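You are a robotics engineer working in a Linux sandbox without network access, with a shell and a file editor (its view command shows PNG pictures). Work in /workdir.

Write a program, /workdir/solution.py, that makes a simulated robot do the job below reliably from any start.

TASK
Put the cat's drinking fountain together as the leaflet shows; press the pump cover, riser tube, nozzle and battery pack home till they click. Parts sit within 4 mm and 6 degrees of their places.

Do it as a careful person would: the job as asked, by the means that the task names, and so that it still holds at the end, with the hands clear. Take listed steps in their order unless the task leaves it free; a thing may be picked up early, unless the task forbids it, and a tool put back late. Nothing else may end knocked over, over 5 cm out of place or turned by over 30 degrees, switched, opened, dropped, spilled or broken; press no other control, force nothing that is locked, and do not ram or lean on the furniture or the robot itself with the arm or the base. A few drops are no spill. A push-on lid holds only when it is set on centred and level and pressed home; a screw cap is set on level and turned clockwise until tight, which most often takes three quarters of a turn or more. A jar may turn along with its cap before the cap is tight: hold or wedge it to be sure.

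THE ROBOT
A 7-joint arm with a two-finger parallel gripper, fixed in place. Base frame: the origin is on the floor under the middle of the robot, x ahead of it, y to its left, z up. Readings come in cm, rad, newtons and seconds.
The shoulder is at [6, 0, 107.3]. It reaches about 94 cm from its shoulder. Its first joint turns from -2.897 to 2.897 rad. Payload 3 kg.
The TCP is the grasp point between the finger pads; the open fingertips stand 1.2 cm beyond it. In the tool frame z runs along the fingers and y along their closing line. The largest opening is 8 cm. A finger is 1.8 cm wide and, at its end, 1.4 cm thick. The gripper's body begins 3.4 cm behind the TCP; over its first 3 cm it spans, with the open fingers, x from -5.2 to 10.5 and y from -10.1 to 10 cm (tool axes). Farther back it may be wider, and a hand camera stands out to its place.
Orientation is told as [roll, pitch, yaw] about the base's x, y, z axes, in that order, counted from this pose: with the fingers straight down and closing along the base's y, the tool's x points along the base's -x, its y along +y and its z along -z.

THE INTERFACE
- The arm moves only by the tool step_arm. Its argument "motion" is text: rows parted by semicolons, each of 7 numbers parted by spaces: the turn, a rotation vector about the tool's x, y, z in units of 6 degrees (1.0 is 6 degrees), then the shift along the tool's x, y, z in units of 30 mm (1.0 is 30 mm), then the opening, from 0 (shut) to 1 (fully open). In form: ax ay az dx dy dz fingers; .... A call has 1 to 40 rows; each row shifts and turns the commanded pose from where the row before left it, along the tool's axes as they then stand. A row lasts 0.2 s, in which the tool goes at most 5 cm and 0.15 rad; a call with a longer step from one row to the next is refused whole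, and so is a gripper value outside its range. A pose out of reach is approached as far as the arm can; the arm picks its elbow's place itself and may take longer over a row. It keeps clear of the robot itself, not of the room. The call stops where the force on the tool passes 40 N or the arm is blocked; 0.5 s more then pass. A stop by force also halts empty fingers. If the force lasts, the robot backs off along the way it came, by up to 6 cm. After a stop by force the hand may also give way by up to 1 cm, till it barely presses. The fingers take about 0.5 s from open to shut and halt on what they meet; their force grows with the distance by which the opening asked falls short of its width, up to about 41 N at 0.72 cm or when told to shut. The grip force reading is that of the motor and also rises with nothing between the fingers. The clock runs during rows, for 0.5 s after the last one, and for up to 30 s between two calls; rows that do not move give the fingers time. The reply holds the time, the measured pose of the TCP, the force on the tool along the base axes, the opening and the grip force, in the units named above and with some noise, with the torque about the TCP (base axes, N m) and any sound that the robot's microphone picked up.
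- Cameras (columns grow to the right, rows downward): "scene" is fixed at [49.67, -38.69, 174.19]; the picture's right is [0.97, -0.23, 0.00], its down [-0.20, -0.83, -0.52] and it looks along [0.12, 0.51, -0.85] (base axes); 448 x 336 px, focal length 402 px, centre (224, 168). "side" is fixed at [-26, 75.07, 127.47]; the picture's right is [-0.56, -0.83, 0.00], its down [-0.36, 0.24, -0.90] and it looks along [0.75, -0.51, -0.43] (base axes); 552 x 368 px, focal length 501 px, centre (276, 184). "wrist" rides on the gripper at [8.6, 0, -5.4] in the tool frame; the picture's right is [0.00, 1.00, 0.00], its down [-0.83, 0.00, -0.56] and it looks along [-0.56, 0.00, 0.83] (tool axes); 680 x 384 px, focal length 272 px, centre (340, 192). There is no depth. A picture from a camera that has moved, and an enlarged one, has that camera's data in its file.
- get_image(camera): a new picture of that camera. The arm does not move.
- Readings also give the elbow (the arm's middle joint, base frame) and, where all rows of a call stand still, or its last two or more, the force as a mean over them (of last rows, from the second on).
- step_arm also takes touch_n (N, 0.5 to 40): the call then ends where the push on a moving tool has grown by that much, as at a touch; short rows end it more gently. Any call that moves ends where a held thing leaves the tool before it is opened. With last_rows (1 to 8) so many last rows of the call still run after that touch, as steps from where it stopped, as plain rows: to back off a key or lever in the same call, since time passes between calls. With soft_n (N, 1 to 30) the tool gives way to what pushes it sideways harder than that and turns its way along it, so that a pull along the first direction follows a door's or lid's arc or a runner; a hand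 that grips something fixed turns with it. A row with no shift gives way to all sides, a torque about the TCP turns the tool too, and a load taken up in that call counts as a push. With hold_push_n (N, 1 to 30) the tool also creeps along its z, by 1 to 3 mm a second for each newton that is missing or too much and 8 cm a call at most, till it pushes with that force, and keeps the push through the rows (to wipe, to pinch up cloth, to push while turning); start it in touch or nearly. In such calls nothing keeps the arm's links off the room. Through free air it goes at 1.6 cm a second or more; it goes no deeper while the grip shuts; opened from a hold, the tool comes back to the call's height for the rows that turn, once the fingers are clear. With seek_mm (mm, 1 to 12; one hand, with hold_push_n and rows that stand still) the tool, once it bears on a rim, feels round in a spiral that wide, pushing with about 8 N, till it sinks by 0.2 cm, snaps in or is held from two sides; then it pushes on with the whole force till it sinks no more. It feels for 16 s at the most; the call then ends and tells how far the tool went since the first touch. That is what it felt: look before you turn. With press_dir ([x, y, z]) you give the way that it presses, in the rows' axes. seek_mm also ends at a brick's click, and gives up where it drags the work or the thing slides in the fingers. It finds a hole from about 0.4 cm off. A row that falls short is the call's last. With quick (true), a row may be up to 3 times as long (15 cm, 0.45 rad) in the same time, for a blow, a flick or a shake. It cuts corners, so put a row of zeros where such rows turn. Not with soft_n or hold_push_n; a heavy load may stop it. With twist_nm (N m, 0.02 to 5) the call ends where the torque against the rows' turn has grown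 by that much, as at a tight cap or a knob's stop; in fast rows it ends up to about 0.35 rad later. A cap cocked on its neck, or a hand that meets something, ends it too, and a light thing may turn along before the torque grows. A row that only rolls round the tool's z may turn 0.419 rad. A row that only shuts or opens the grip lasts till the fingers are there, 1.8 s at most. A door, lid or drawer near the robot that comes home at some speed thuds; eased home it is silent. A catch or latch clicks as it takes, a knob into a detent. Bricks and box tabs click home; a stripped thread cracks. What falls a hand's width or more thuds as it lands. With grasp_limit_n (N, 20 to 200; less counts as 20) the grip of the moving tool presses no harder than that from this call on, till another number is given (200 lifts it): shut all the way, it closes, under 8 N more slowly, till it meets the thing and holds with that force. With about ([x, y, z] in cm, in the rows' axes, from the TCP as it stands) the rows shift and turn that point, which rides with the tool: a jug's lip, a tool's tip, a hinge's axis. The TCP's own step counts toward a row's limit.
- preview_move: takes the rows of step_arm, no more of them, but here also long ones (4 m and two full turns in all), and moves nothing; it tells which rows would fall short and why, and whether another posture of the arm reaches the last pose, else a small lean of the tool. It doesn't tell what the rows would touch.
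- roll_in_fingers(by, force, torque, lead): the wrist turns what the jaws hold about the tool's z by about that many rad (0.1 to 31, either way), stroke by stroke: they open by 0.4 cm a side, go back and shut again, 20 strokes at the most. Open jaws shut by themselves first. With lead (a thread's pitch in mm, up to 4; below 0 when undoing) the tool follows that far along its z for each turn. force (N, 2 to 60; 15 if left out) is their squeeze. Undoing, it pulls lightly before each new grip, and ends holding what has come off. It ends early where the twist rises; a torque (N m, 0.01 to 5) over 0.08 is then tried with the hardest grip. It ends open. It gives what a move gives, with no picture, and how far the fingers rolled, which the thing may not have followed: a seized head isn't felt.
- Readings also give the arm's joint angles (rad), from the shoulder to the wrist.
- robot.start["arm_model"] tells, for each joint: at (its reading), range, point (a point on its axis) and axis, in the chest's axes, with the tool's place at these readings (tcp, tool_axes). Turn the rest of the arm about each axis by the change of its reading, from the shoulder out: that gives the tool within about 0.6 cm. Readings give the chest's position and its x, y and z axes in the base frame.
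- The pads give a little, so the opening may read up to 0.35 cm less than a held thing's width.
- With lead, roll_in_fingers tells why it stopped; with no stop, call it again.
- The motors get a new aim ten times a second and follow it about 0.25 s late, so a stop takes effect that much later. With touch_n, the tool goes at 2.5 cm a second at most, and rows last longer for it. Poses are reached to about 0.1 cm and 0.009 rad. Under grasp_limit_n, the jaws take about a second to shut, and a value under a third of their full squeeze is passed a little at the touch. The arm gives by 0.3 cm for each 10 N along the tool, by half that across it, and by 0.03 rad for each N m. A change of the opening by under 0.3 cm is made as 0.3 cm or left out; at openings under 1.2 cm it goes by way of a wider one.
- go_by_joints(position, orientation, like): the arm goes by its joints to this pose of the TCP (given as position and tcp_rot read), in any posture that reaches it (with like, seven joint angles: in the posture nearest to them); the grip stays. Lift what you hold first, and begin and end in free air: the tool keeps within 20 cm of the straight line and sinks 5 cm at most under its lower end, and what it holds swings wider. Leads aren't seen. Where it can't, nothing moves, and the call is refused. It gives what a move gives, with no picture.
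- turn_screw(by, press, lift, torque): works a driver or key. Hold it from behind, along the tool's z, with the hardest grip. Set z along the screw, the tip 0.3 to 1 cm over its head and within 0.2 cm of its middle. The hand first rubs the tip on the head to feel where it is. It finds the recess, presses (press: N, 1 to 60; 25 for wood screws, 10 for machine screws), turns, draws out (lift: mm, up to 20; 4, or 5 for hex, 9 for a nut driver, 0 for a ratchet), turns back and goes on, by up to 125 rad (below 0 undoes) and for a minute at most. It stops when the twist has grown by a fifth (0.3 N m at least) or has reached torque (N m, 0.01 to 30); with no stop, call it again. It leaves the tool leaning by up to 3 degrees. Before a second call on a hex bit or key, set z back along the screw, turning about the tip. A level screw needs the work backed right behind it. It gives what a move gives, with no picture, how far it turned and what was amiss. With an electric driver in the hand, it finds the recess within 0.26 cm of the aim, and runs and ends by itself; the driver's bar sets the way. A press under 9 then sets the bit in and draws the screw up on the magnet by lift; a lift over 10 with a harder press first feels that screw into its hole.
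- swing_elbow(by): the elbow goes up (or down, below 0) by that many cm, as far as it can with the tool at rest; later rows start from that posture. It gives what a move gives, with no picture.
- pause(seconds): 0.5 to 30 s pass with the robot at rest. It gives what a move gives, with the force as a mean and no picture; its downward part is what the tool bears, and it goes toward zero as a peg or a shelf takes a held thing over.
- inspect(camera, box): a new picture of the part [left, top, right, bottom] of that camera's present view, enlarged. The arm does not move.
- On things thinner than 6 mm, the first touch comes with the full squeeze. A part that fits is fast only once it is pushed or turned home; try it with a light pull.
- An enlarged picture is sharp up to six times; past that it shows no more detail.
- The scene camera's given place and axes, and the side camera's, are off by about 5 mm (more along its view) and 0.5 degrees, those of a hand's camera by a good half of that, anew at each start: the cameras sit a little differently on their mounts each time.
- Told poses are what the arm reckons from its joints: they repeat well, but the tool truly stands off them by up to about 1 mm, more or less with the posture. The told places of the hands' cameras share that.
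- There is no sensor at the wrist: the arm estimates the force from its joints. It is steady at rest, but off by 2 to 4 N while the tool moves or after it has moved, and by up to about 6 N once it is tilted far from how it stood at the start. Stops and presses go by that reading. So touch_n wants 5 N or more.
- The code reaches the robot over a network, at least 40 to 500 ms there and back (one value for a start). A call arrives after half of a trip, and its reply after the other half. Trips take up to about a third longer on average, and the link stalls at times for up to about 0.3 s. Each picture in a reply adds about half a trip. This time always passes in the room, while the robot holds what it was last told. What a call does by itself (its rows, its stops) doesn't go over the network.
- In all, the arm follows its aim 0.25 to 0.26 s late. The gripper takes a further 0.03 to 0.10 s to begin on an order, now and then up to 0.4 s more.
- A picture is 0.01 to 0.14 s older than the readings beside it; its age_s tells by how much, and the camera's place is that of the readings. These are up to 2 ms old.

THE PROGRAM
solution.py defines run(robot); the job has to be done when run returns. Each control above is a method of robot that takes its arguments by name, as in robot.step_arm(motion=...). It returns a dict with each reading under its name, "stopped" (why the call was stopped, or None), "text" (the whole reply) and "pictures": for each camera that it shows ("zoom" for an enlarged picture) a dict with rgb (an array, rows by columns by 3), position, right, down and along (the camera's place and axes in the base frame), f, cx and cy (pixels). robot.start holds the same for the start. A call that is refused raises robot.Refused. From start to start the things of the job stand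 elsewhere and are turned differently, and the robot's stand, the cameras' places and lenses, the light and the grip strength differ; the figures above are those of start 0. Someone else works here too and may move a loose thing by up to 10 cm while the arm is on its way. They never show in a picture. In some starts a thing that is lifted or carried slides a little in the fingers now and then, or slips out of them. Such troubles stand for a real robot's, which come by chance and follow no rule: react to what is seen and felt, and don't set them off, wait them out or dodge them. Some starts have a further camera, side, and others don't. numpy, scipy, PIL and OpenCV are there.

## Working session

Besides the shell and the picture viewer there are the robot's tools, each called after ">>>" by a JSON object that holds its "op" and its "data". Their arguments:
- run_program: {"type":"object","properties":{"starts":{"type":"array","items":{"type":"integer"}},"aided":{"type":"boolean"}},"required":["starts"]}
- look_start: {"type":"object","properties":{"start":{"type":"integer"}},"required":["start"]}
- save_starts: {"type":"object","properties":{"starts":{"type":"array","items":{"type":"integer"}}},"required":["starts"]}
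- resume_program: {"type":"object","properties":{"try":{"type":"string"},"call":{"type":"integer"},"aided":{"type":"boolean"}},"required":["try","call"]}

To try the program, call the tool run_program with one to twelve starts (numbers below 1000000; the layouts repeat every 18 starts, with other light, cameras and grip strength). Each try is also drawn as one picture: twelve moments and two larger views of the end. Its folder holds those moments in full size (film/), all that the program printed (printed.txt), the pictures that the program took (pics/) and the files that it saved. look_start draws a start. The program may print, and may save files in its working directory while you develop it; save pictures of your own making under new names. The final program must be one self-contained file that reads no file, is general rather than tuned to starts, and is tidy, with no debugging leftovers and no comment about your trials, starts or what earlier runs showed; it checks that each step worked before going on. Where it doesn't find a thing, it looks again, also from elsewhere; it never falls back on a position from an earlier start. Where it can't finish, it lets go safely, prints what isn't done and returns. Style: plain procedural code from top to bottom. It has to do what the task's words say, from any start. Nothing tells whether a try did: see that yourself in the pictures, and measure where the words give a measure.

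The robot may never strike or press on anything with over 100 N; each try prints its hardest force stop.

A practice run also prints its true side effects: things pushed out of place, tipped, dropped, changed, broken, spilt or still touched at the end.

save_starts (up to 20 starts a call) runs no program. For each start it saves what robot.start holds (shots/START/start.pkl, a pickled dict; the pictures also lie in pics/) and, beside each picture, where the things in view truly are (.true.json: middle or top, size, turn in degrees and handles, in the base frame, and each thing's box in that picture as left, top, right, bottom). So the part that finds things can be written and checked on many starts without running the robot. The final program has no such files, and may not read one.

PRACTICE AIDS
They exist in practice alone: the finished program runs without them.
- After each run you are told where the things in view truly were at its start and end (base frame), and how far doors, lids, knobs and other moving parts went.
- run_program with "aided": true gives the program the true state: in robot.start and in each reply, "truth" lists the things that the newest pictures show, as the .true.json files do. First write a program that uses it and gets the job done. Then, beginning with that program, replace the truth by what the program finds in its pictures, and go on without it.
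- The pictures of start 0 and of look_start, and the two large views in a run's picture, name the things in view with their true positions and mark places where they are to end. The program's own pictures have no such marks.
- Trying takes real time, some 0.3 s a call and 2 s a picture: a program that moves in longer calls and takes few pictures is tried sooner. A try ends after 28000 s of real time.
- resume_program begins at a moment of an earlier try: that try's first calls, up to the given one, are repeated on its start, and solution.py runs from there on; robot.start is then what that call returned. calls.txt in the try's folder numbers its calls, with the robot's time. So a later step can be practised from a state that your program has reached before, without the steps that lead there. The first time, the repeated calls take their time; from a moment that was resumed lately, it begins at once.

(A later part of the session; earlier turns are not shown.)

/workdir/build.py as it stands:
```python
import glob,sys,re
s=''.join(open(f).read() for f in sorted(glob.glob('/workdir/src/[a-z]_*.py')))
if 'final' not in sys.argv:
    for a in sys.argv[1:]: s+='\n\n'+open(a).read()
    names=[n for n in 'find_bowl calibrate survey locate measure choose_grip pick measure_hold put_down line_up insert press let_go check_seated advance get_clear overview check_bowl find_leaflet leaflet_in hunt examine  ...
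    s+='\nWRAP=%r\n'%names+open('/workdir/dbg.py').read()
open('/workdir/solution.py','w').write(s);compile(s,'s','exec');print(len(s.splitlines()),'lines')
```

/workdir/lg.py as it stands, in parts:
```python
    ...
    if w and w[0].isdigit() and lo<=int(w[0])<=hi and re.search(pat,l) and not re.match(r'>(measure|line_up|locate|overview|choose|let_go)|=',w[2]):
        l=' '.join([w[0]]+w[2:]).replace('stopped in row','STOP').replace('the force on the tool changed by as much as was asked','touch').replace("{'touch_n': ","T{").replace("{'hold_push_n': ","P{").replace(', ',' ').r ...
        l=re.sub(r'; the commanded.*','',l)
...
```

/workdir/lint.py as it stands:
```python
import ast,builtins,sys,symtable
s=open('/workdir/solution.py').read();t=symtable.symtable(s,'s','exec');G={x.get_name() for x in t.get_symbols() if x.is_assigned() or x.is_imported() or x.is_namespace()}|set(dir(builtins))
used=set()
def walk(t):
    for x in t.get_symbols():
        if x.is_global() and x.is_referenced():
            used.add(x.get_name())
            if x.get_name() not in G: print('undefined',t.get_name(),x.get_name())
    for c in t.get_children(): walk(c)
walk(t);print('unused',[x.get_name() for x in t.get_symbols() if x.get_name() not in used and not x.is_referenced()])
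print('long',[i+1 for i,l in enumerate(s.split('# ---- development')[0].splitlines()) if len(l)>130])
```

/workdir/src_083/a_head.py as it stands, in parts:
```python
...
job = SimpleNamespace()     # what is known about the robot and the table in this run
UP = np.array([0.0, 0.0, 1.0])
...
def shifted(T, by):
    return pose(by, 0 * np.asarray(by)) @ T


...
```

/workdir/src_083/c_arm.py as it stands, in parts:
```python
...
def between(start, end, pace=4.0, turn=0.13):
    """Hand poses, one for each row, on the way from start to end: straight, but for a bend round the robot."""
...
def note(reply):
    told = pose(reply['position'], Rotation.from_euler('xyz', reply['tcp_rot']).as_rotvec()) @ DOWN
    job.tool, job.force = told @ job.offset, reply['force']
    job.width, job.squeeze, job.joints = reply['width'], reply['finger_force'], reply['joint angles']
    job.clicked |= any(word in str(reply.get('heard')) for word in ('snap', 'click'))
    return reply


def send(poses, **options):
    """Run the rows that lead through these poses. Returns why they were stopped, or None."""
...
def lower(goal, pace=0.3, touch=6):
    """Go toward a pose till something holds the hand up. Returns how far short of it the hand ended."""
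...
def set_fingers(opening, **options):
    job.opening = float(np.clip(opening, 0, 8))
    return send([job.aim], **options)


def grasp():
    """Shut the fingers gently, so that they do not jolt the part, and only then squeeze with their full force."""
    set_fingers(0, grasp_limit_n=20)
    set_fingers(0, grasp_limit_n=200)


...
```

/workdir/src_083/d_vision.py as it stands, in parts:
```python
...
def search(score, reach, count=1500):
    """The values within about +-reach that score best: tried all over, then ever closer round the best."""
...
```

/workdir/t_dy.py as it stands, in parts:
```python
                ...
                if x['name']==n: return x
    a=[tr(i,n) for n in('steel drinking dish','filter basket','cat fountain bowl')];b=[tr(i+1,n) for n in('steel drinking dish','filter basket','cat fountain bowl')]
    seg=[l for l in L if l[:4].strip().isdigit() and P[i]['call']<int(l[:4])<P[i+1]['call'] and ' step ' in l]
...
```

```bash
cd /workdir && cat x_gl.py; python3 - <<'EOF'
import glob,re
# all dish releases: lean, force stop
for D in sorted(glob.glob('/workdir/runs/0[78]*_start*')):
    try: L=open(D+'/log.txt').read().split('\n')
    except: continue
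    for i,l in enumerate(L):
        if '>bring_home dish' in l:
            for j in range(i,min(i+12,len(L))):
                if '>let_go' in L[j]:
                    a=[x for x in L[i:j] if ' step ' in x][-1]; b=L[j+1]
                    m=re.search(r'\[([^\]]*)\] \[([^\]]*)\] F \[([^\]]*)\]',a)
                    print(D[-12:],m.group(1).split(',')[2],m.group(2),'F',m.group(3),'JOLT' if 'limit' in b else '', a.split('Q')[-1])
                    break
EOF
```

```text
def run(robot):
    job.robot, job.offset, job.mount_error, job.clicked = robot, np.eye(4), np.eye(4), False
    note(robot.start);job.aim, job.opening, job.held,job.hold,job.leaflet,job.things,job.table = job.tool, 0, None,None,None,[],74
    job.shoulder=np.array([6,0,107.3])
    def T():
        t=robot.get_image(camera='wrist')['truth'];x=[x for x in t if x['name']=='riser tube']
        if not x: return None
        x=x[0];return np.round(apply(inv(job.tool),np.array([x['centre']]))[0],2).tolist(),round((np.degrees(heading(job.tool[:3,1]))-x['yaw'])%30),x['tilt']
    first=job.aim;rnd=np.random.default_rng(1)
    S=dict(a=0,c=np.zeros(3))
    def at(a,dz=0): return pose(S['c']+dz*UP)@first@pose(turn=np.radians(a)*UP)
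    def go(a,dz=0): send(between(job.aim,at(a,dz)))
    def close(lim,op=0):
        job.opening=op;z=job.tool[2,3];st=send([job.aim],grasp_limit_n=lim);return '%.2f%s%s'%(job.width,'!' if st else '','(%.2f>%.2f)'%(z,job.tool[2,3]) if abs(z-job.tool[2,3])>.09 else '')
    def recentre(dz):
        set_fingers(2.0);go(0,dz)
        t=T();d=job.tool[:3,:3]@np.array(t[0]);S['c']=S['c']+d*(1,1,0)
        return t
    for mode in 'aaaaabbbbbccccc':
        dz=-1.2
        out=[]
        t=recentre(dz);a=(t[1]-15)
        for k in range(20):
            set_fingers(2.0);go(a+rnd.uniform(-3,3)+(15 if mode=='c' else 0),dz+rnd.uniform(-.2,.2))
            out.append(close(200 if mode=='c' else 20))
            if mode=='b': out[-1]+='>'+close(200)
        print(mode,t,' '.join(out).replace('1.3','').replace('1.41','C'))
/070_start10  83.85 -0.005, -0.149, -0.658 F 0.4, 0.0, 0.2   0.0 0.3 -0.5 2.5 0.4 0.3 -0.2
/070_start15  84.16 -0.002, -0.45, 0.914 F 0.2, 0.5, -0.2   1.0 0.5 -0.1 2.2 -0.3 -0.0 0.3
/070_start16  83.87 -0.004, -0.3, 1.335 F -0.1, -0.6, -1.8   1.3 0.3 0.0 2.6 0.0 -0.0 -0.1
s/072_start1  83.81 0.003, -0.459, 1.265 F 0.5, -0.3, -0.1   1.0 0.6 0.2 2.0 -0.7 0.1 0.6
/072_start13  83.98 -0.005, 0.438, 0.457 F 0.1, 1.0, -1.8   0.4 0.2 0.0 2.4 -0.0 0.9 -0.0
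/072_start16  83.88 -0.002, -0.307, 1.34 F -1.7, 0.1, 0.7   1.5 0.3 -0.1 2.6 0.5 -0.0 -0.5
/072_start17  83.8 0.0, -0.447, 0.6 F -0.6, -1.7, 0.4   1.3 0.2 -0.2 2.5 -1.5 0.2 2.0
/072_start21  83.93 -0.002, -0.455, 0.817 F -1.2, -1.2, 1.1 JOLT  1.6 0.5 -0.4 2.3 0.1 -0.1 0.4
/072_start27  84.06 -0.009, -0.148, -0.313 F 0.9, 0.0, -0.7   -0.5 0.4 0.0 2.2 -0.0 0.4 -0.1
/072_start29  83.88 0.004, -0.148, 1.26 F -2.8, 0.6, -0.2   1.7 0.5 -0.4 2.1 0.4 0.4 -0.2
s/072_start8  83.93 0.0, -0.146, 0.253 F 1.3, 2.4, -0.2   0.4 0.8 -0.1 1.6 0.0 0.6 0.0
/073_start18  83.77 0.0, -0.459, -0.009 F 1.6, 0.0, 0.2   1.2 0.6 -0.6 2.3 0.7 0.0 0.1
/073_start19  84.02 -0.004, -0.452, 1.262 F 0.1, 0.0, 0.1   1.5 0.6 -0.2 2.1 0.7 0.1 -0.5
/073_start20  83.87 0.002, -0.004, -0.527 F 0.4, -1.4, -1.2   -0.1 0.3 -0.4 2.4 0.2 0.5 -0.1
/073_start21  83.94 0.0, -0.457, 0.819 F -1.4, -0.7, 0.0   1.6 0.5 -0.4 2.3 -0.0 -0.1 0.5
/073_start22  84.0 -0.005, -0.457, 1.438 F 0.8, -1.1, 0.2   1.7 0.4 -0.1 2.4 0.1 -0.1 0.0
/073_start23  83.73 -0.005, -0.161, 1.325 F 1.8, -0.3, -2.5   1.6 0.4 -0.2 2.2 0.3 0.3 -0.2
/073_start24  83.88 0.002, -0.302, 1.389 F 0.6, -0.3, -1.2   1.6 0.4 -0.3 2.4 0.9 0.2 -0.9
/073_start25  83.72 -0.003, -0.004, 0.735 F -0.1, 0.8, -1.1   1.3 0.7 -0.8 1.9 0.7 0.8 -0.5
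/074_start26  83.87 0.002, -0.155, 0.257 F -1.5, 1.1, 0.0   0.3 0.8 0.0 1.6 -0.0 0.6 0.1
/074_start28  83.84 0.0, -0.154, -0.658 F 0.1, 0.4, 0.8   -0.3 0.3 -0.2 2.5 0.1 0.2 0.0
/074_start30  83.89 0.004, -0.456, 1.585 F 0.3, 1.2, 1.8   1.3 0.6 0.1 2.1 0.6 0.1 -0.8
/074_start31  83.77 0.0, -0.452, -0.852 F 1.9, 0.7, 2.3   -1.2 -0.4 1.8 2.8 -0.2 0.2 1.7
/074_start32  83.9 0.0, -0.152, 1.237 F 1.4, -0.4, 0.0   1.3 0.4 0.1 2.2 -0.1 0.4 0.2
/074_start34  83.83 0.0, -0.302, 1.351 F -0.8, 0.5, -2.4   1.6 0.3 -0.1 2.5 0.7 0.0 -0.6
/074_start35  83.8 0.0, -0.466, 1.376 F -2.7, -0.8, 1.1   0.5 0.4 0.9 2.6 0.8 -0.4 -1.0
/075_start32  83.59 0.0, -0.004, 1.274 F 1.1, -1.4, 0.4   1.1 0.5 0.2 2.1 -0.1 0.6 0.0
/075_start33  83.79 -0.002, -0.459, 0.907 F -3.1, 0.4, 1.6   1.5 0.6 -0.4 2.1 1.2 0.1 -0.8
/075_start36  83.86 -0.002, -0.456, 0.53 F -1.8, 1.2, 2.3   1.0 0.5 -0.4 2.2 1.4 0.1 -1.2
/075_start37  83.77 0.002, -0.459, 1.257 F -0.6, 0.1, 0.5   1.2 0.6 0.0 2.1 -0.3 0.0 0.2
/075_start38  83.42 -0.005, -0.007, -0.522 F 1.2, -2.3, -1.0   -0.3 0.3 -0.2 2.4 0.1 0.4 -0.0
/075_start38  83.73 -0.003, 0.004, -0.188 F 1.0, -2.5, -2.8   0.1 0.3 -0.6 2.4 0.4 0.5 -0.6
/075_start39  83.81 0.0, -0.467, 1.067 F -1.7, 1.7, -2.4   1.3 0.5 -0.1 2.4 0.1 -0.1 0.0
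/078_start40  83.86 0.0, -0.469, 1.698 F -1.3, -0.6, -0.3   1.2 0.5 0.2 2.3 -0.2 -0.1 -0.1
/078_start41  83.76 -0.002, -0.154, 1.321 F 1.3, 0.2, -2.5   0.8 0.5 0.5 2.2 -0.5 0.4 0.4
/078_start42  83.84 0.002, -0.452, 1.131 F 0.2, -1.2, 0.3   1.2 0.4 0.2 2.4 1.1 -0.2 -1.0
/078_start43  83.14 0.002, -0.01, 0.716 F 0.0, 1.2, -2.2   0.6 0.6 -0.0 1.9 0.0 0.6 -0.1
/078_start44  83.81 0.005, -0.15, 0.253 F -1.4, -1.8, 1.0   0.3 0.8 0.0 1.6 -0.0 0.6 0.1
/078_start45  84.02 0.002, -0.152, -0.309 F 0.2, 0.0, -1.8   0.4 0.6 -0.8 2.1 0.9 0.6 -0.8
/078_start46  84.09 0.004, -0.152, -0.389 F 2.8, 0.0, -2.1   -0.1 0.3 -0.4 2.5 0.5 0.3 -0.5
/078_start47  83.24 0.0, -0.138, 1.292 F 0.2, 0.7, -1.3   1.6 0.5 -0.2 2.1 0.2 0.4 -0.1
/081_start48  83.89 0.002, -0.452, 1.586 F -0.3, 1.8, -1.7   1.1 0.6 0.2 2.1 0.1 0.0 -0.4
/081_start49  83.84 0.004, -0.457, -0.857 F 0.8, -1.3, -0.3   -1.2 -0.4 1.8 2.8 -0.3 0.2 1.8
/081_start50  83.65 -0.004, -0.007, 1.492 F -1.2, -2.1, -2.2   0.8 0.6 0.6 2.0 -0.6 0.7 0.3
/081_start51  83.78 0.002, -0.457, 1.438 F 0.7, 1.5, 0.2   0.8 0.5 0.3 2.1 0.7 0.1 -1.1
/081_start52  83.8 -0.002, -0.296, 1.342 F -3.0, 2.2, -4.2   1.7 0.3 -0.2 2.5 0.7 0.0 -0.6
/081_start53  83.91 -0.005, -0.452, 1.403 F -1.7, -1.0, 0.2   0.5 0.4 0.8 2.6 0.7 -0.3 -0.9
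/081_start54  83.88 0.003, -0.461, 0.546 F -2.8, 0.5, -2.5   0.8 0.5 -0.2 2.2 1.4 0.1 -1.3
/081_start55  84.04 0.002, -0.45, 1.536 F -2.4, 2.5, -1.7   0.7 0.7 0.5 2.0 -0.8 0.1 0.2
/082_start51  83.97 0.002, 0.44, 0.918 F 1.4, 2.1, -2.0   1.1 0.8 -0.1 1.4 0.1 1.4 -0.0
/082_start56  83.72 0.002, 0.0, -0.531 F -1.1, 1.2, -1.4   -0.4 0.3 -0.1 2.4 0.0 0.4 0.0
/082_start57  83.81 0.0, -0.464, 1.082 F 0.2, -1.1, 1.6   1.3 0.5 -0.1 2.3 0.0 -0.1 0.1
/082_start58  83.88 0.0, -0.454, 1.429 F -1.3, -0.1, 1.5 JOLT  1.6 0.5 -0.1 2.4 -0.1 -0.1 0.2
/082_start59  83.71 0.002, -0.155, 1.321 F 0.6, 1.3, -1.7   1.8 0.5 -0.4 2.2 0.5 0.4 -0.3
/082_start60  83.33 -0.002, -0.438, 1.633 F 2.0, 0.5, -2.2   0.7 0.4 0.5 2.4 0.9 -0.0 -1.4
/082_start61  83.69 0.0, 0.0, 0.735 F 1.6, -1.3, 0.1   1.0 0.6 -0.4 1.9 0.3 0.7 -0.3
/082_start62  83.97 0.0, -0.156, 0.517 F -0.6, 0.2, 0.8   0.3 0.7 0.0 1.6 0.0 0.6 -0.2
```

```bash
cd /workdir && cat > x_rel.py <<'EOF'
def run(robot):
    job.robot, job.offset, job.mount_error, job.clicked = robot, np.eye(4), np.eye(4), False
    note(robot.start);job.aim, job.opening, job.held,job.hold,job.leaflet,job.things,job.table = job.tool, 0, None,None,None,[],74
    job.shoulder=np.array([6,0,107.3])
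    def T():
        t=robot.get_image(camera='wrist')['truth']
        return [(x['name'][:8],x['centre'],x['yaw'],x['tilt']) for x in t if x['name'] in('filter basket','steel drinking dish')]
    first=job.aim;rnd=np.random.default_rng(1)
    print(T())
    for mode in 'aaabbb':
        out=[]
        for k in range(25):
            if mode=='b': set_fingers(0,grasp_limit_n=20)
            st=set_fingers(4.2)
            out.append('%s%.2f'%('!' if st else '',job.width))
            send(between(job.aim,shifted(first,np.r_[0,0,rnd.uniform(-.1,.1)])))
            grasp()
            send(between(job.aim,shifted(job.aim,0.6*UP),0.3))
            lower(shifted(job.aim,np.r_[rnd.uniform(-.05,.05,2),-0.6+rnd.uniform(-.05,.1)]),0.2)
        print(mode,' '.join(out).replace('4.2',''),T())
EOF
python3 build.py x_rel.py
```

```text
1840 lines
```

>>> {"op": "resume_program", "data": {"try": "082_start58", "call": 420, "aided": true}}

```text
start 58: the program ran to its end; ended at 1687 s after 995 calls; force stops 5, the hardest at 99 N; side effects: none; picture: runs/083_start58/film.png
truly, at the start (base frame, cm): cat fountain bowl middle [11.3, 58.8, 78.2], turned 7.0 degrees; fountain pump middle [41.1, 52.0, 75.3], turned 2.0 degrees; impeller middle [30.5, 48.8, 75.3], turned -179.0 degrees; foam sleeve middle [21.7, 43.3, 75.7], turned -109.0 degrees; filter basket middle [-13.4, 61.8, 75.7], turned 123.0 degrees; carbon filter middle [36.9, 67.4, 74.8], turned -93.0 degrees; carbon filter middle [40.8, 45.9, 74.8], turned 17.0 degrees; carbon filter middle [65.5, 45.2, 74.8], turned 106.0 degrees; steel drinking dish middle [58.1, 65.8, 75.1], turned 4.0 degrees; flower spout middle [50.3, 40.8, 74.8], turned -78.0 degrees; pump cover middle [-6.6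, 38.6, 75.6], turned -18.0 degrees; riser tube middle [7.0, 37.6, 74.9], turned 151.0 degrees; nozzle middle [42.1, 35.5, 74.8], turned -9.0 degrees; battery pack middle [71.2, 59.1, 75.0], turned 87.0 degrees; small drying block middle [4.5, 42.8, 74.8], turned 0.0 degrees
truly, at the end (base frame, cm): cat fountain bowl middle [10.6, 56.4, 78.2], turned 11.0 degrees; fountain pump middle [8.9, 56.1, 76.3], turned 37.0 degrees; impeller middle [9.0, 56.1, 77.1], turned -82.0 degrees; foam sleeve middle [8.9, 56.0, 76.7], turned -114.0 degrees; filter basket middle [8.9, 56.1, 81.1], turned 151.0 degrees; carbon filter middle [6.8, 52.1, 80.5], turned 84.0 degrees; carbon filter middle [13.4, 56.3, 80.5], turned 136.0 degrees; carbon filter middle [6.6, 59.9, 80.6], turned -49.0 degrees; steel drinking dish middle [8.9, 56.0, 82.8], turned 79.0 degrees; flower spout middle [50.3, 40.8, 74.8], turned -78.0 degrees; pump cover middle [8.9, 56.1, 78.4], turned -32.0 degrees; riser tube middle [8.9, 56.1, 82.7], turned 137.0 degrees; nozzle middle [42.1, 35.5, 74.8], turned -9.0 degrees; battery pack middle [71.2, 59.1, 75.0], turned 87.0 degrees; small drying block middle [4.5, 42.8, 74.8], turned 0.0 degrees; fountain leaflet middle [25.2, 84.3, 87.3], turned -2.0 degrees
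[('filter b', [9.7, 58.5, 81.1], 127.0, 0), ('steel dr', [9.7, 58.6, 82.8], 40.0, 0)]
a 1 0 4.17 4.17 4.17 4.17 4.17 4.17 4.17 4.17 4.17 4.17 4.17 4.16 4.17 4.17 4.17 4.17 4.17 4.14 4.14 4.17 4.17 4.17 4.17 [('filter b', [9.5, 57.5, 81.1], 148.0, 0), ('steel dr', [9.5, 57.5, 83.0], 34.0, 0)]
a 4.17 4.17 4.17 4.17 4.16 4.14 4.14 4.14 4.14 4.17 4.19 4.19 1 4.16 4 6 4 4.19 4.19 6 4.19 0 4.16 4.17 4.17 [('filter b', [9.3, 56.2, 81.1], 158.0, 0), ('steel dr', [9.2, 56.1, 82.8], 58.0, 0)]
a 1 4.19 4 6 4.16 4.17 4 0 1 4.14 1 0 4.19 4.17 1 6 4.19 4 4.16 4.19 3 4.19 1 1 0 [('filter b', [8.8, 56.0, 81.1], 151.0, 0), ('steel dr', [8.8, 56.0, 82.8], 79.0, 0)]
b 4.19 4.17 4.17 4.19 4.19 4.17 4.19 1 4.16 4.14 4.19 4.19 4.19 1 4.19 0 4.19 4.19 6 4.19 4.19 4.19 3 4.19 3 [('filter b', [8.9, 56.0, 81.1], 151.0, 0), ('steel dr', [8.8, 56.0, 82.8], 79.0, 0)]
b 1 3 4.19 6 3 1 4.19 1 4.19 1 4.16 4.17 4.17 6 4 1 4.17 4.19 4.19 4.14 1 1 1 4.14 3 [('filter b', [8.9, 56.1, 81.1], 151.0, 0), ('steel dr', [8.9, 56.0, 82.8], 79.0, 0)]
b 4.19 4.16 1 4.19 4.19 4.17 4.16 1 4.14 4.19 4.17 4.19 4.19 1 4.17 6 4.19 4.17 4.17 4.19 1 4.19 4.17 4.19 1 [('filter b', [8.9, 56.1, 81.1], 151.0, 0), ('steel dr', [8.9, 56.0, 82.8], 79.0, 0)]
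calls 995 pics 0 cpu 4 t 1687.3
```

```bash
cd /workdir && grep -n "passed its limit" -B4 -A2 runs/083_start58/log.txt | cut -c1-230 | sed 's/stopped in row/STOP/; s/the force on the tool passed its limit//; s/(the readings are from after.*//' 
```

```text
1-   2  545.5 step 1  [9.7, 58.46, 83.87] [0.0, -0.452, 1.431] F [-1.9, -0.5, -1.0] w 4.21 0.0    Q 1.6 0.5 -0.1 2.4 -0.1 -0.1 0.2
2-   3  546.3 step 1  [9.7, 58.45, 83.86] [0.0, -0.452, 1.431] F [-1.9, -0.3, -0.9] w 4.21 0.1    Q 1.6 0.5 -0.1 2.4 -0.1 -0.1 0.2
3:   4  548.0 step 1 {'grasp_limit_n': 20} [9.47, 58.38, 83.79] [0.0, -0.451, 1.433] F [-5.5, -2.1, -0.1] w 2.9 19.3  STOP 1:  at 40 N 
4-   5  548.8 step 1 {'grasp_limit_n': 200} [9.47, 58.39, 83.8] [0.0, -0.449, 1.433] F [-4.7, -3.0, -0.1] w 2.9 32.8    Q 1.6 0.5 -0.1 2.4 -0.1 -0.1 0.2
5-   6  550.0 step 3  [9.55, 58.44, 84.4] [0.0, -0.451, 1.433] F [-3.4, -1.9, -4.0] w 2.9 32.9    Q 1.6 0.4 -0.1 2.4 -0.1 -0.1 0.2
--
231- 233  802.8 step 3 {'touch_n': 6} [9.65, 58.43, 83.89] [0.0, -0.455, 1.426] F [-2.1, 0.1, -1.8] w 2.76 32.0    Q 1.6 0.5 -0.1 2.4 -0.1 -0.1 0.2
232- 234  803.8 step 1  [9.65, 58.44, 83.91] [0.0, -0.455, 1.426] F [-2.9, -0.5, -0.5] w 4.16 0.1    Q 1.6 0.5 -0.1 2.4 -0.1 -0.1 0.2
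233- 235  804.6 step 1  [9.65, 58.43, 83.9] [0.0, -0.455, 1.426] F [-2.9, -0.6, -0.5] w 4.16 0.1    Q 1.6 0.5 -0.1 2.4 -0.1 -0.1 0.2
234- 236  805.8 step 1 {'grasp_limit_n': 20} [9.69, 58.38, 83.9] [0.0, -0.455, 1.426] F [-3.3, -0.5, -1.3] w 2.81 19.4    Q 1.6 0.5 -0.1 2.4 -0.1 -0.1 0.2
235: 237  806.6 step 1 {'grasp_limit_n': 200} [9.84, 58.52, 84.21] [0.005, -0.461, 1.424] F [-1.2, -3.8, 1.5] w 2.86 32.6  STOP 1:  at 60 N 
236- 238  807.8 step 3  [9.93, 58.64, 84.84] [0.005, -0.464, 1.424] F [0.4, -0.8, -2.5] w 2.86 32.6    Q 1.6 0.4 -0.1 2.4 -0.1 -0.1 0.2
237- 239  809.2 step 3 {'touch_n': 6} [9.92, 58.64, 84.43] [0.005, -0.464, 1.424] F [-0.6, -1.6, 1.5] w 2.84 32.2  STOP 3: the force on the tool changed by as much as was asked; the commanded pose now lies on the row's l
--
285- 287  865.4 step 3  [9.78, 58.76, 84.64] [-0.004, -0.456, 1.428] F [-0.1, -0.9, -1.6] w 0.0 25.5    Q 1.6 0.4 -0.1 2.4 -0.1 -0.1 0.2
286- 288  866.8 step 4 {'touch_n': 6} [9.74, 58.85, 84.04] [-0.002, -0.456, 1.428] F [0.6, 0.1, 0.4] w 0.0 25.8    Q 1.6 0.5 -0.1 2.3 -0.1 -0.1 0.2
287- 289  867.8 step 1  [9.75, 58.85, 84.01] [-0.004, -0.454, 1.428] F [0.5, -0.6, 0.0] w 4.16 0.1    Q 1.6 0.5 -0.1 2.3 -0.1 -0.1 0.2
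288- 290  868.8 step 1  [9.57, 58.43, 84.04] [-0.004, -0.455, 1.428] F [-0.4, 1.8, 0.1] w 4.16 0.1    Q 1.6 0.4 -0.1 2.4 -0.1 -0.1 0.2
289: 291  870.3 step 1 {'grasp_limit_n': 20} [8.94, 59.21, 85.02] [0.005, -0.488, 1.436] F [-2.4, -0.4, -0.3] w 0.76 0.1  STOP 1:  at 99 N 
290- 292  871.3 step 1 {'grasp_limit_n': 200} [8.98, 59.31, 85.03] [0.005, -0.488, 1.436] F [-2.2, -0.9, -0.9] w 0.0 14.3    Q 1.6 0.4 -0.1 2.3 -0.1 -0.1 0.2
291- 293  872.5 step 3  [9.0, 59.33, 85.68] [0.005, -0.488, 1.436] F [-0.9, -1.2, -1.3] w 0.0 14.7    Q 1.6 0.4 -0.1 2.4 -0.1 -0.1 0.2
--
410- 413 1017.7 step 1 {'grasp_limit_n': 20} [9.72, 58.52, 84.06] [-0.007, -0.452, 1.429] F [-1.4, -0.2, 1.1] w 0.0 0.1    Q 1.6 0.4 -0.1 2.4 -0.1 -0.1 0.2
411- 414 1018.5 step 1 {'grasp_limit_n': 200} [9.72, 58.52, 84.06] [-0.007, -0.452, 1.429] F [-1.4, -0.1, 1.1] w 0.0 0.1    Q 1.6 0.4 -0.1 2.4 -0.1 -0.1 0.2
412- 415 1019.7 step 3  [9.75, 58.53, 84.69] [-0.007, -0.452, 1.429] F [-1.3, -0.1, -0.6] w 0.0 0.1    Q 1.6 0.4 -0.1 2.4 -0.1 -0.1 0.2
413- 416 1021.3 step 3 {'touch_n': 6} [9.76, 58.48, 84.05] [-0.005, -0.452, 1.43] F [-0.5, 0.7, 2.2] w 0.0 0.0  STOP 3: the force on the tool changed by as much as was asked; the commanded pose now lies on the row's line
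414: 417 1022.0 step 1 {'touch_n': 6} [9.76, 58.53, 84.13] [-0.005, -0.458, 1.431] F [-0.8, -1.3, 0.3] w 0.0 0.0  STOP 1:  at 46 N 
415- 418 1023.0 step 1  [9.74, 58.55, 84.15] [-0.005, -0.458, 1.433] F [-0.8, -1.1, 0.4] w 4.16 0.1    Q 1.6 0.4 -0.1 2.4 -0.1 -0.1 0.2
416- 419 1023.8 step 1  [9.68, 58.48, 83.98] [0.002, -0.45, 1.429] F [-1.1, -0.3, 2.1] w 4.16 0.0    Q 1.6 0.4 -0.1 2.4 -0.1 -0.1 0.2
```

```bash
cd /workdir && python3 build.py final && python3 lint.py; grep -n -i "truth\|pickle\|open(\|debug\|trial\b\|start [0-9]\|earlier" solution.py; echo ---; grep -n "#" solution.py | cut -c1-170
```

```text
1741 lines
unused ['run']
long []
1142:    for _, T in trials[:1] + sorted(trials[1:], key=lambda trial: -trial[0])[:9]:
---
17:job = SimpleNamespace()     # what is known about the robot and the table in this run
21:# ---------------------------------------------------------------- geometry
106:# ---------------------------------------------------------------- the parts, each standing on its origin
134:# How far a part that is not round may stand turned from how it is thought to.
137:FALLEN = 0.75       # a part that tilts by more than this has to be stood up first
139:# How the two long parts lie on the table, with their tops toward +x.
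142:# Colours against the table's, as ranges of log red/green, log blue/green, log brightness and contrast.
170:# Each loose thing on the table: its colour, points of its top that show it, and the radius that it covers.
186:# The leaflet leans back from the middle of its lower edge: half its width, its run, height and depth.
189:# How a standing part is held: the height of the fingertips above its foot, and its width there.
190:# The second grip serves to move a part that is hard to get at.
197:FOAM_OPENING = 5.25     # the sleeve is held lightly, so that it stays nearly round
199:# How a part that has fallen over is held: how far from its foot, and its width there.
203:# The leaflet's steps in their order: what a part goes onto, its seat's height above the table,
204:# and how far above the seat the two first meet.
211:# The parts that click home, and from how far above their seats they have to be pressed.
214:END_FOR_END = pose((0, 0, 6.2), (np.pi, 0, 0))      # the battery the other way round
218:# ---------------------------------------------------------------- moving the arm
364:# ---------------------------------------------------------------- measuring in pictures
548:# ---------------------------------------------------------------- finding things on the table
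654:# ---------------------------------------------------------------- keeping clear of things
657:# Boxes round the gripper's body, the box behind it, the camera, its bracket and the wrist.
799:# ---------------------------------------------------------------- looking
1188:        closely = thing.astray or thing.kind == 'battery'       # its black patch shows only from the side
1199:# ---------------------------------------------------------------- picking up and putting down
1369:        job.opening = min(job.opening, job.width)       # dented foam would not follow the fingers outward
1471:# ---------------------------------------------------------------- fitting the parts
1547:    if job.tool[2, 3] > enough and floor < 0.1 and kind != 'filter':       # forcing a filter would turn the basket
1551:            push(12)        # it is nearly in, and feeling round would drag what lies below
```

```bash
cd /workdir && cat src/d_vision.py src/e_find.py
```

```text
# ---------------------------------------------------------------- measuring in pictures

def project(pic, points):
    local = (points - pic.pose[:3, 3]) @ pic.pose[:3, :3]
    return pic.centre + pic.f * local[..., :2] / np.maximum(local[..., 2:], 0.1)


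def in_frame(pic, pixels, border=2):
    return ((pixels > border) & (pixels < pic.size - 1 - border)).all(-1)


def lookup(image, pixels):
    columns = np.clip(pixels[..., 0] + 0.5, 0, image.shape[1] - 1).astype(int)
    rows = np.clip(pixels[..., 1] + 0.5, 0, image.shape[0] - 1).astype(int)
    return rows, columns


def find_edges(pic):
    """Add the picture's edge points and, for 12 edge directions, the distance to the nearest one."""
    image = cv2.GaussianBlur(pic.rgb.astype(np.float32), (0, 0), 1.1)
    brightness = 8 * (cv2.GaussianBlur(image, (0, 0), 8) + 30)
    gx, gy = cv2.Sobel(image, -1, 1, 0) / brightness, cv2.Sobel(image, -1, 0, 1) / brightness
    strongest = (gx ** 2 + gy ** 2).argmax(2)[..., None]
    gx, gy = (np.take_along_axis(g, strongest, 2)[..., 0] for g in (gx, gy))
    size = np.hypot(gx, gy)
    floor = 2e4 * max(0.005, 2.5 * np.median(size))
    rows, columns = np.nonzero(cv2.Canny(np.int16(gx * 2e4), np.int16(gy * 2e4), floor, 1.7 * floor, L2gradient=True))
    normals = np.stack([gx[rows, columns], gy[rows, columns]], -1) / size[rows, columns, None]
    points = np.stack([columns, rows], -1).astype(float)
    before, peak, after = (map_coordinates(size, (points + s * normals).T[::-1], order=1) for s in (-1, 0, 1))
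    points += normals * np.clip((after - before) / np.maximum(4 * peak - 2 * before - 2 * after, 1e-9), -0.7, 0.7)[:, None]
    angles = np.arctan2(normals[:, 0], -normals[:, 1])
    pic.edges = cKDTree(np.c_[points, 5 * np.cos(2 * angles), 5 * np.sin(2 * angles)])
    pic.distance = np.zeros((12,) + size.shape, np.float16)
    for k in range(12):
        clear = np.ones(size.shape, np.uint8)
        alike = np.cos(2 * (angles - k * np.pi / 12)) > 0.8
        clear[rows[alike], columns[alike]] = 0
        pic.distance[k] = np.minimum(cv2.distanceTransform(clear, cv2.DIST_L2, 5), 200)


def fingers(width):
    """Boxes round the two fingers, as pairs of corners in the tool's frame."""
    steps = ((-0.03, 1.5, -0.7, 1.2), (0.25, 2.1, -1.6, -0.7), (0.6, 2.8, -3.6, -1.6))
    return np.sort([((-1, side * (width / 2 + near), low), (1, side * (width / 2 + far), high))
                    for side in (-1, 1) for near, far, low, high in steps], axis=1)


def hidden(points, eye, things):
    """Which of these points the things, given as (shape, pose), hide from the eye."""
    covered = np.zeros(len(points), bool)
    for shape, T in things:
        start = apply(inv(T), points)
        ray = apply(inv(T), eye[None]) - start + 1e-9
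        for piece in (piece for piece in shape if piece.low is not None):
            ends = (piece.low - start) / ray, (piece.high - start) / ray
            enter, leave = np.maximum(np.minimum(*ends).max(1), 0), np.minimum(np.maximum(*ends).min(1), 1)
            met = np.flatnonzero(enter < leave)
            if piece.section is None:
                covered[met] = True
                continue
            steps = np.linspace(enter[met], leave[met], 60, axis=1)[..., None]
            along = start[met, None] + steps * ray[met, None] - piece.at
            cells = np.stack([np.hypot(along[..., 0], along[..., 1]) * 50, along[..., 2] * 50 + 2], -1)
            covered[met] |= piece.section[lookup(piece.section, cells)].any(1)
    return covered


def outline(eye, shape, T, others=()):
    """The edge and silhouette points of a shape that show from the eye, with their tangents."""
    points, tangents = [], []
    for piece in shape:
        local = apply(inv(T), eye[None])[0]
        if piece.rounding:
            core = piece.points - piece.rounding * piece.outward
            out = np.cross(piece.tangents, local - core)
            out /= norm(out, axis=1, keepdims=True)
            facing = (out * piece.outward).sum(1, keepdims=True)
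            points.append((core + piece.rounding * np.sign(facing) * out)[abs(facing[:, 0]) > 1])
            tangents.append(piece.tangents[abs(facing[:, 0]) > 1])
            continue
        points.append(piece.points)
        tangents.append(piece.tangents)
        if len(piece.walls):
            local -= piece.at
            r, z, outward, upward = piece.walls.T
            cosine = (r + outward * (local[2] - z) / upward) / max(np.hypot(*local[:2]), 1e-6)
            for side in (-1, 1):
                out = level(heading(local) + side * np.arccos(np.clip(cosine, -1, 1)))
                points.append((r[:, None] * out + z[:, None] * UP + piece.at)[abs(cosine) < 0.95])
                tangents.append((outward[:, None] * out + upward[:, None] * UP)[abs(cosine) < 0.95])
    points, tangents = np.vstack(points), np.vstack(tangents)
    seen = ~hidden(apply(T, points), eye, [(shape, T), *others])
    return points[seen], tangents[seen]


def visible(pic, points, others):
    return in_frame(pic, project(pic, points)) & ~hidden(points, pic.pose[:3, 3], [pic.fingers, *others])


def shown(pic, shape, T, others=()):
    """The part of a shape's outline that lies in the picture, clear of the fingers."""
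    points, tangents = outline(pic.pose[:3, 3], shape, T, others)
    seen = visible(pic, apply(T, points), ())
    return points[seen], tangents[seen]


def draw(pic, points, tangents, poses):
    """Where these edge points fall in the picture for each pose, and the direction of the edge there."""
    pixels = project(pic, apply(poses, points))
    step = project(pic, apply(poses, points + 0.01 * tangents)) - pixels
    return pixels, np.arctan2(step[..., 1], step[..., 0])


def match(pic, points, tangents, poses, blur):
    """For each pose, the share of the edge points that lie within about blur pixels of a like edge."""
    shares = []
    for some in np.array_split(poses, 1 + len(poses) // 2000):
        pixels, angles = draw(pic, points, tangents, some)
        distance = pic.distance[(np.round(angles * 12 / np.pi).astype(int) % 12, *lookup(pic.rgb, pixels))]
        shares.append((in_frame(pic, pixels) / (1 + (np.float32(distance) / blur) ** 2)).mean(-1))
    return np.concatenate(shares)


def search(score, reach, count=1500):
    """The values within about +-reach that score best: tried all over, then ever closer round the best."""
    random = np.random.default_rng(0)
    trials = random.uniform(-1, 1, (count, len(reach))) * reach
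    trials[0] = 0
    for size in (0.25, 0.1, 0.04, 0.02):
        best = trials[np.argsort(-score(trials, size))[:30]]
        trials = np.vstack([best, np.repeat(best, 30, 0) + random.normal(size=(900, len(reach))) * reach * size * 0.6])
    return best[0]


def outlines(pics, shape, T, others, most=None):
    """The shape's outline in each picture that shows enough of it, as (picture, points, tangents)."""
    views = []
    for pic in pics:
        points, tangents = shown(pic, shape, T, others)
        if len(points) >= 12 and pic.edges.n:
            few = np.random.default_rng(0).permutation(len(points))[:most]
            views.append((pic, points[few], tangents[few]))
    return views


def fit(pics, shape, T, reach, others=(), frame=None, spread=None):
    """Move a shape from the pose T till its outline lies on the edges in these pictures.

    reach bounds the shift and turn along the frame's axes; spread is how far they are likely to go.
    Returns the pose and the share of the outline that was found, or 0 if too little of it shows.
    """
    frame = pose(T[:3, 3]) if frame is None else frame
    reach = np.array(reach, float)
    spread = np.maximum(reach if spread is None else spread, 1e-5)
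    rest = inv(frame) @ T

    def poses(q):
        return frame @ pose(q[..., :3], q[..., 3:]) @ rest

    views = outlines(pics, shape, T, others, 160)
    if not views:
        return T, 0.0
    pixels = project(views[0][0], apply(poses(np.vstack([np.zeros(6), np.diag(reach)])), views[0][1]))
    sweep = 0.6 * norm(norm(pixels - pixels[0], axis=-1).mean(1))
    q = search(lambda q, size: sum(match(*view, poses(q), max(1.2, 0.4 * size * sweep)) for view in views), reach)
    views = outlines(pics, shape, poses(q), others)
    if not views:
        return T, 0.0
    for scale in (2.5, 2.0, 1.5, 1.2, 1.0, 1.0, 1.0):
        stiffness, pull, found = np.diag(spread ** -2.0), -q / spread ** 2, []
        for pic, points, tangents in views:
            pixels, angles = draw(pic, points, tangents, poses(q + np.vstack([np.zeros(6), 1e-4 * np.eye(6)])))
            normals = np.stack([-np.sin(angles[0]), np.cos(angles[0])], -1)
            gap, index = pic.edges.query(np.c_[pixels[0], 5 * np.cos(2 * angles[0]), 5 * np.sin(2 * angles[0])])
            errors = ((pic.edges.data[index, :2] - pixels[0]) * normals).sum(1)
            found.append((gap < 2 + 1.5 * scale) / (1 + (errors / scale) ** 2))
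            weights = found[-1] ** 2 * 30 / len(points)
            slopes = ((pixels[1:] - pixels[0]) * normals).sum(2) / 1e-4
            stiffness, pull = stiffness + slopes * weights @ slopes.T, pull + slopes @ (weights * errors)
        q = q + np.linalg.solve(stiffness, pull)
    return poses(q), np.concatenate(found).mean()


# ---------------------------------------------------------------- finding things on the table

def on_plane(pic, pixels, z):
    rays = np.c_[(pixels - pic.centre) / pic.f, np.ones(len(pixels))] @ pic.pose[:3, :3].T
    return pic.pose[:3, 3] + rays * (z - pic.pose[2, 3]) / np.minimum(rays[:, 2:], -0.05)


def corners(low, high):
    return np.where(np.indices((2, 2, 2)).reshape(3, -1).T, high, low)


def blank(pic, points):
    """Leave out of the search the part of the picture that these points enclose."""
    hull = cv2.convexHull(np.int32(np.clip(project(pic, points), -1e4, 1e4)))
    pic.clear &= cv2.fillConvexPoly(np.zeros(pic.clear.shape, np.uint8), hull, 1) == 0


def find_colours(pic):
    """Add a mask for each colour, judged against the table's own colour round about."""
    pic.clear = np.ones(pic.rgb.shape[:2], bool)
    for low, high in fingers(pic.width):
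        blank(pic, apply(pic.tool, corners(low - 0.1, high + 0.1)))
    image = np.log(cv2.GaussianBlur(pic.rgb.astype(np.float32), (0, 0), 0.8) + 8)
    red, green, blue = cv2.split(cv2.GaussianBlur(image, (0, 0), 1.0))
    light = image.mean(2)
    contrast = cv2.GaussianBlur(np.hypot(*np.gradient(light)), (0, 0), 1.5)
    tone = np.dstack([red - green, blue - green, light, contrast])
    places = on_plane(pic, np.indices(light.shape)[::-1].reshape(2, -1).T, job.table).reshape(*light.shape, 3)
    near = norm(places - job.middle, axis=2)
    plain = pic.clear & (contrast < 0.02) & (abs(tone[..., :2]).max(2) < 0.2)
    tone[..., :3] -= np.median(tone[plain & (near <= np.quantile(near[plain], 0.4))], 0)[:3]
    for _ in range(4):
        weight = np.float32(plain & (abs(tone[..., :2]).max(2) < 0.04) & (abs(tone[..., 2]) < 0.17))
        sums = cv2.GaussianBlur(np.dstack([tone[..., :3] * weight[..., None], weight])[::8, ::8], (0, 0), 7)
        tone[..., :3] -= cv2.resize(sums[..., :3] / (sums[..., 3:] + 0.02), light.shape[::-1])
    pic.masks = {colour: (cv2.inRange(tone, *np.array(ranges, float).T.copy()) > 0) & pic.clear & (near < 75)
                 for colour, ranges in COLOURS.items()}


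def share(pic, mask, points):
    """The share of these points (along the last axis but one) that the mask covers in the picture."""
    pixels = project(pic, points)
    return (mask[lookup(mask, pixels)] & in_frame(pic, pixels)).mean(-1)


def spot(pic, kind):
    """The places where a thing of this kind seems to rest on the table, as (score, pose)."""
    colour, face, radius = LOOKS[kind]
    mask, rest = pic.masks[colour] & pic.clear, LYING.get(kind, np.eye(4))
    points, tangents = outline(60 * UP, SHAPES[kind][:1], rest)
    few = np.random.default_rng(0).permutation(len(points))[:64]
    step = 0.45 if radius > 7 else 0.25
    marks = on_plane(pic, np.argwhere(mask)[:, ::-1], job.table + face[0, 2])
    marks = np.unique(np.round(marks[:, :2] / step) @ [1, 1j]) * step
    marks = np.c_[marks.real, marks.imag, np.full(len(marks), job.table + face[0, 2])]
    turns = {'riser': np.arange(0, 6.28, 0.1), 'battery': np.arange(0, 3.14, 0.1), 'block': np.arange(0, 1.57, 0.15)}
    scores, poses = [], []
    for turn in turns.get(kind, [0]):
        turned = pose(turn=turn * UP)
        places = marks - apply(turned, face)[0]
        for point in apply(turned, face)[[3, 5, 8]] if kind in turns else ():
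            places = places[share(pic, mask, places[:, None] + point) > 0]
        coloured = share(pic, mask, places[:, None] + apply(turned, face))
        places, coloured = places[coloured > 0.55], coloured[coloured > 0.55]
        beside = apply(turned, patch(3, 1.9, 0)) if kind == 'riser' else ring(radius + 1.8, 0, 16)
        around = share(pic, pic.masks['table'], places[:, None] + beside)
        kept = around > (0.55 if kind in ('impeller', 'riser') else 0.1)
        poses.append(pose(places[kept]) @ turned @ rest)
        scores.append(match(pic, points[few], tangents[few], poses[-1], 1.6) * coloured[kept] * (0.7 + 0.3 * around[kept]))
    scores, poses, found = np.concatenate(scores), np.concatenate(poses), []
    while len(scores) and scores.max() > 0.25 and len(found) < 6:
        best = poses[scores.argmax()]
        found.append((scores.max(), best))
        apart = norm((poses @ inv(rest))[:, :3, 3] - (best @ inv(rest))[:3, 3], axis=1) > 1.5 * radius
        scores, poses = scores[apart], poses[apart]
    return found


def leaflet_points(across, upward):
    return np.array([(x * LEAFLET.half, s * LEAFLET.run, s * LEAFLET.height) for x in across for s in upward])


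def leaflet_in(pics, near):
    """The leaflet's pose near a place, where its print covers the table and bare table borders it, and a score."""
    frame = pose(near, (bearing(near) - np.pi / 2) * UP)
    inside = leaflet_points(np.linspace(-0.98, 0.98, 15), (0.015, 0.05, 0.15, 0.3))
    outside = np.vstack([leaflet_points(np.linspace(-1, 1, 21), (0,)) - (0, 0.6, 0),
                         leaflet_points(np.linspace(-1, 1, 11), (0,)) - (0, 2.5, 0),
                         leaflet_points((-1.2, -1.1, -1.03, 1.03, 1.1, 1.2), (0.01, 0.08, 0.16, 0.25))])
    maps = [cv2.GaussianBlur(pic.clear * (1 - 2 * np.float32(pic.masks['grey'])), (0, 0), 1.5) for pic in pics]

    def poses(q):
        return frame @ pose(q * (1, 1, 0), q[..., 2:] * UP)

    def score(q, size):
        total = 0
        for pic, printed in zip(pics, maps):
            for sign, points in ((1, inside), (-1, outside)):
                pixels = project(pic, apply(poses(q), points))
                total = total + sign * (printed[lookup(printed, pixels)] * in_frame(pic, pixels)).mean(-1)
        return total

    best = search(score, np.array([26, 16, 0.9]), 16000)
    return poses(best), score(best, 0) / len(pics)
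```

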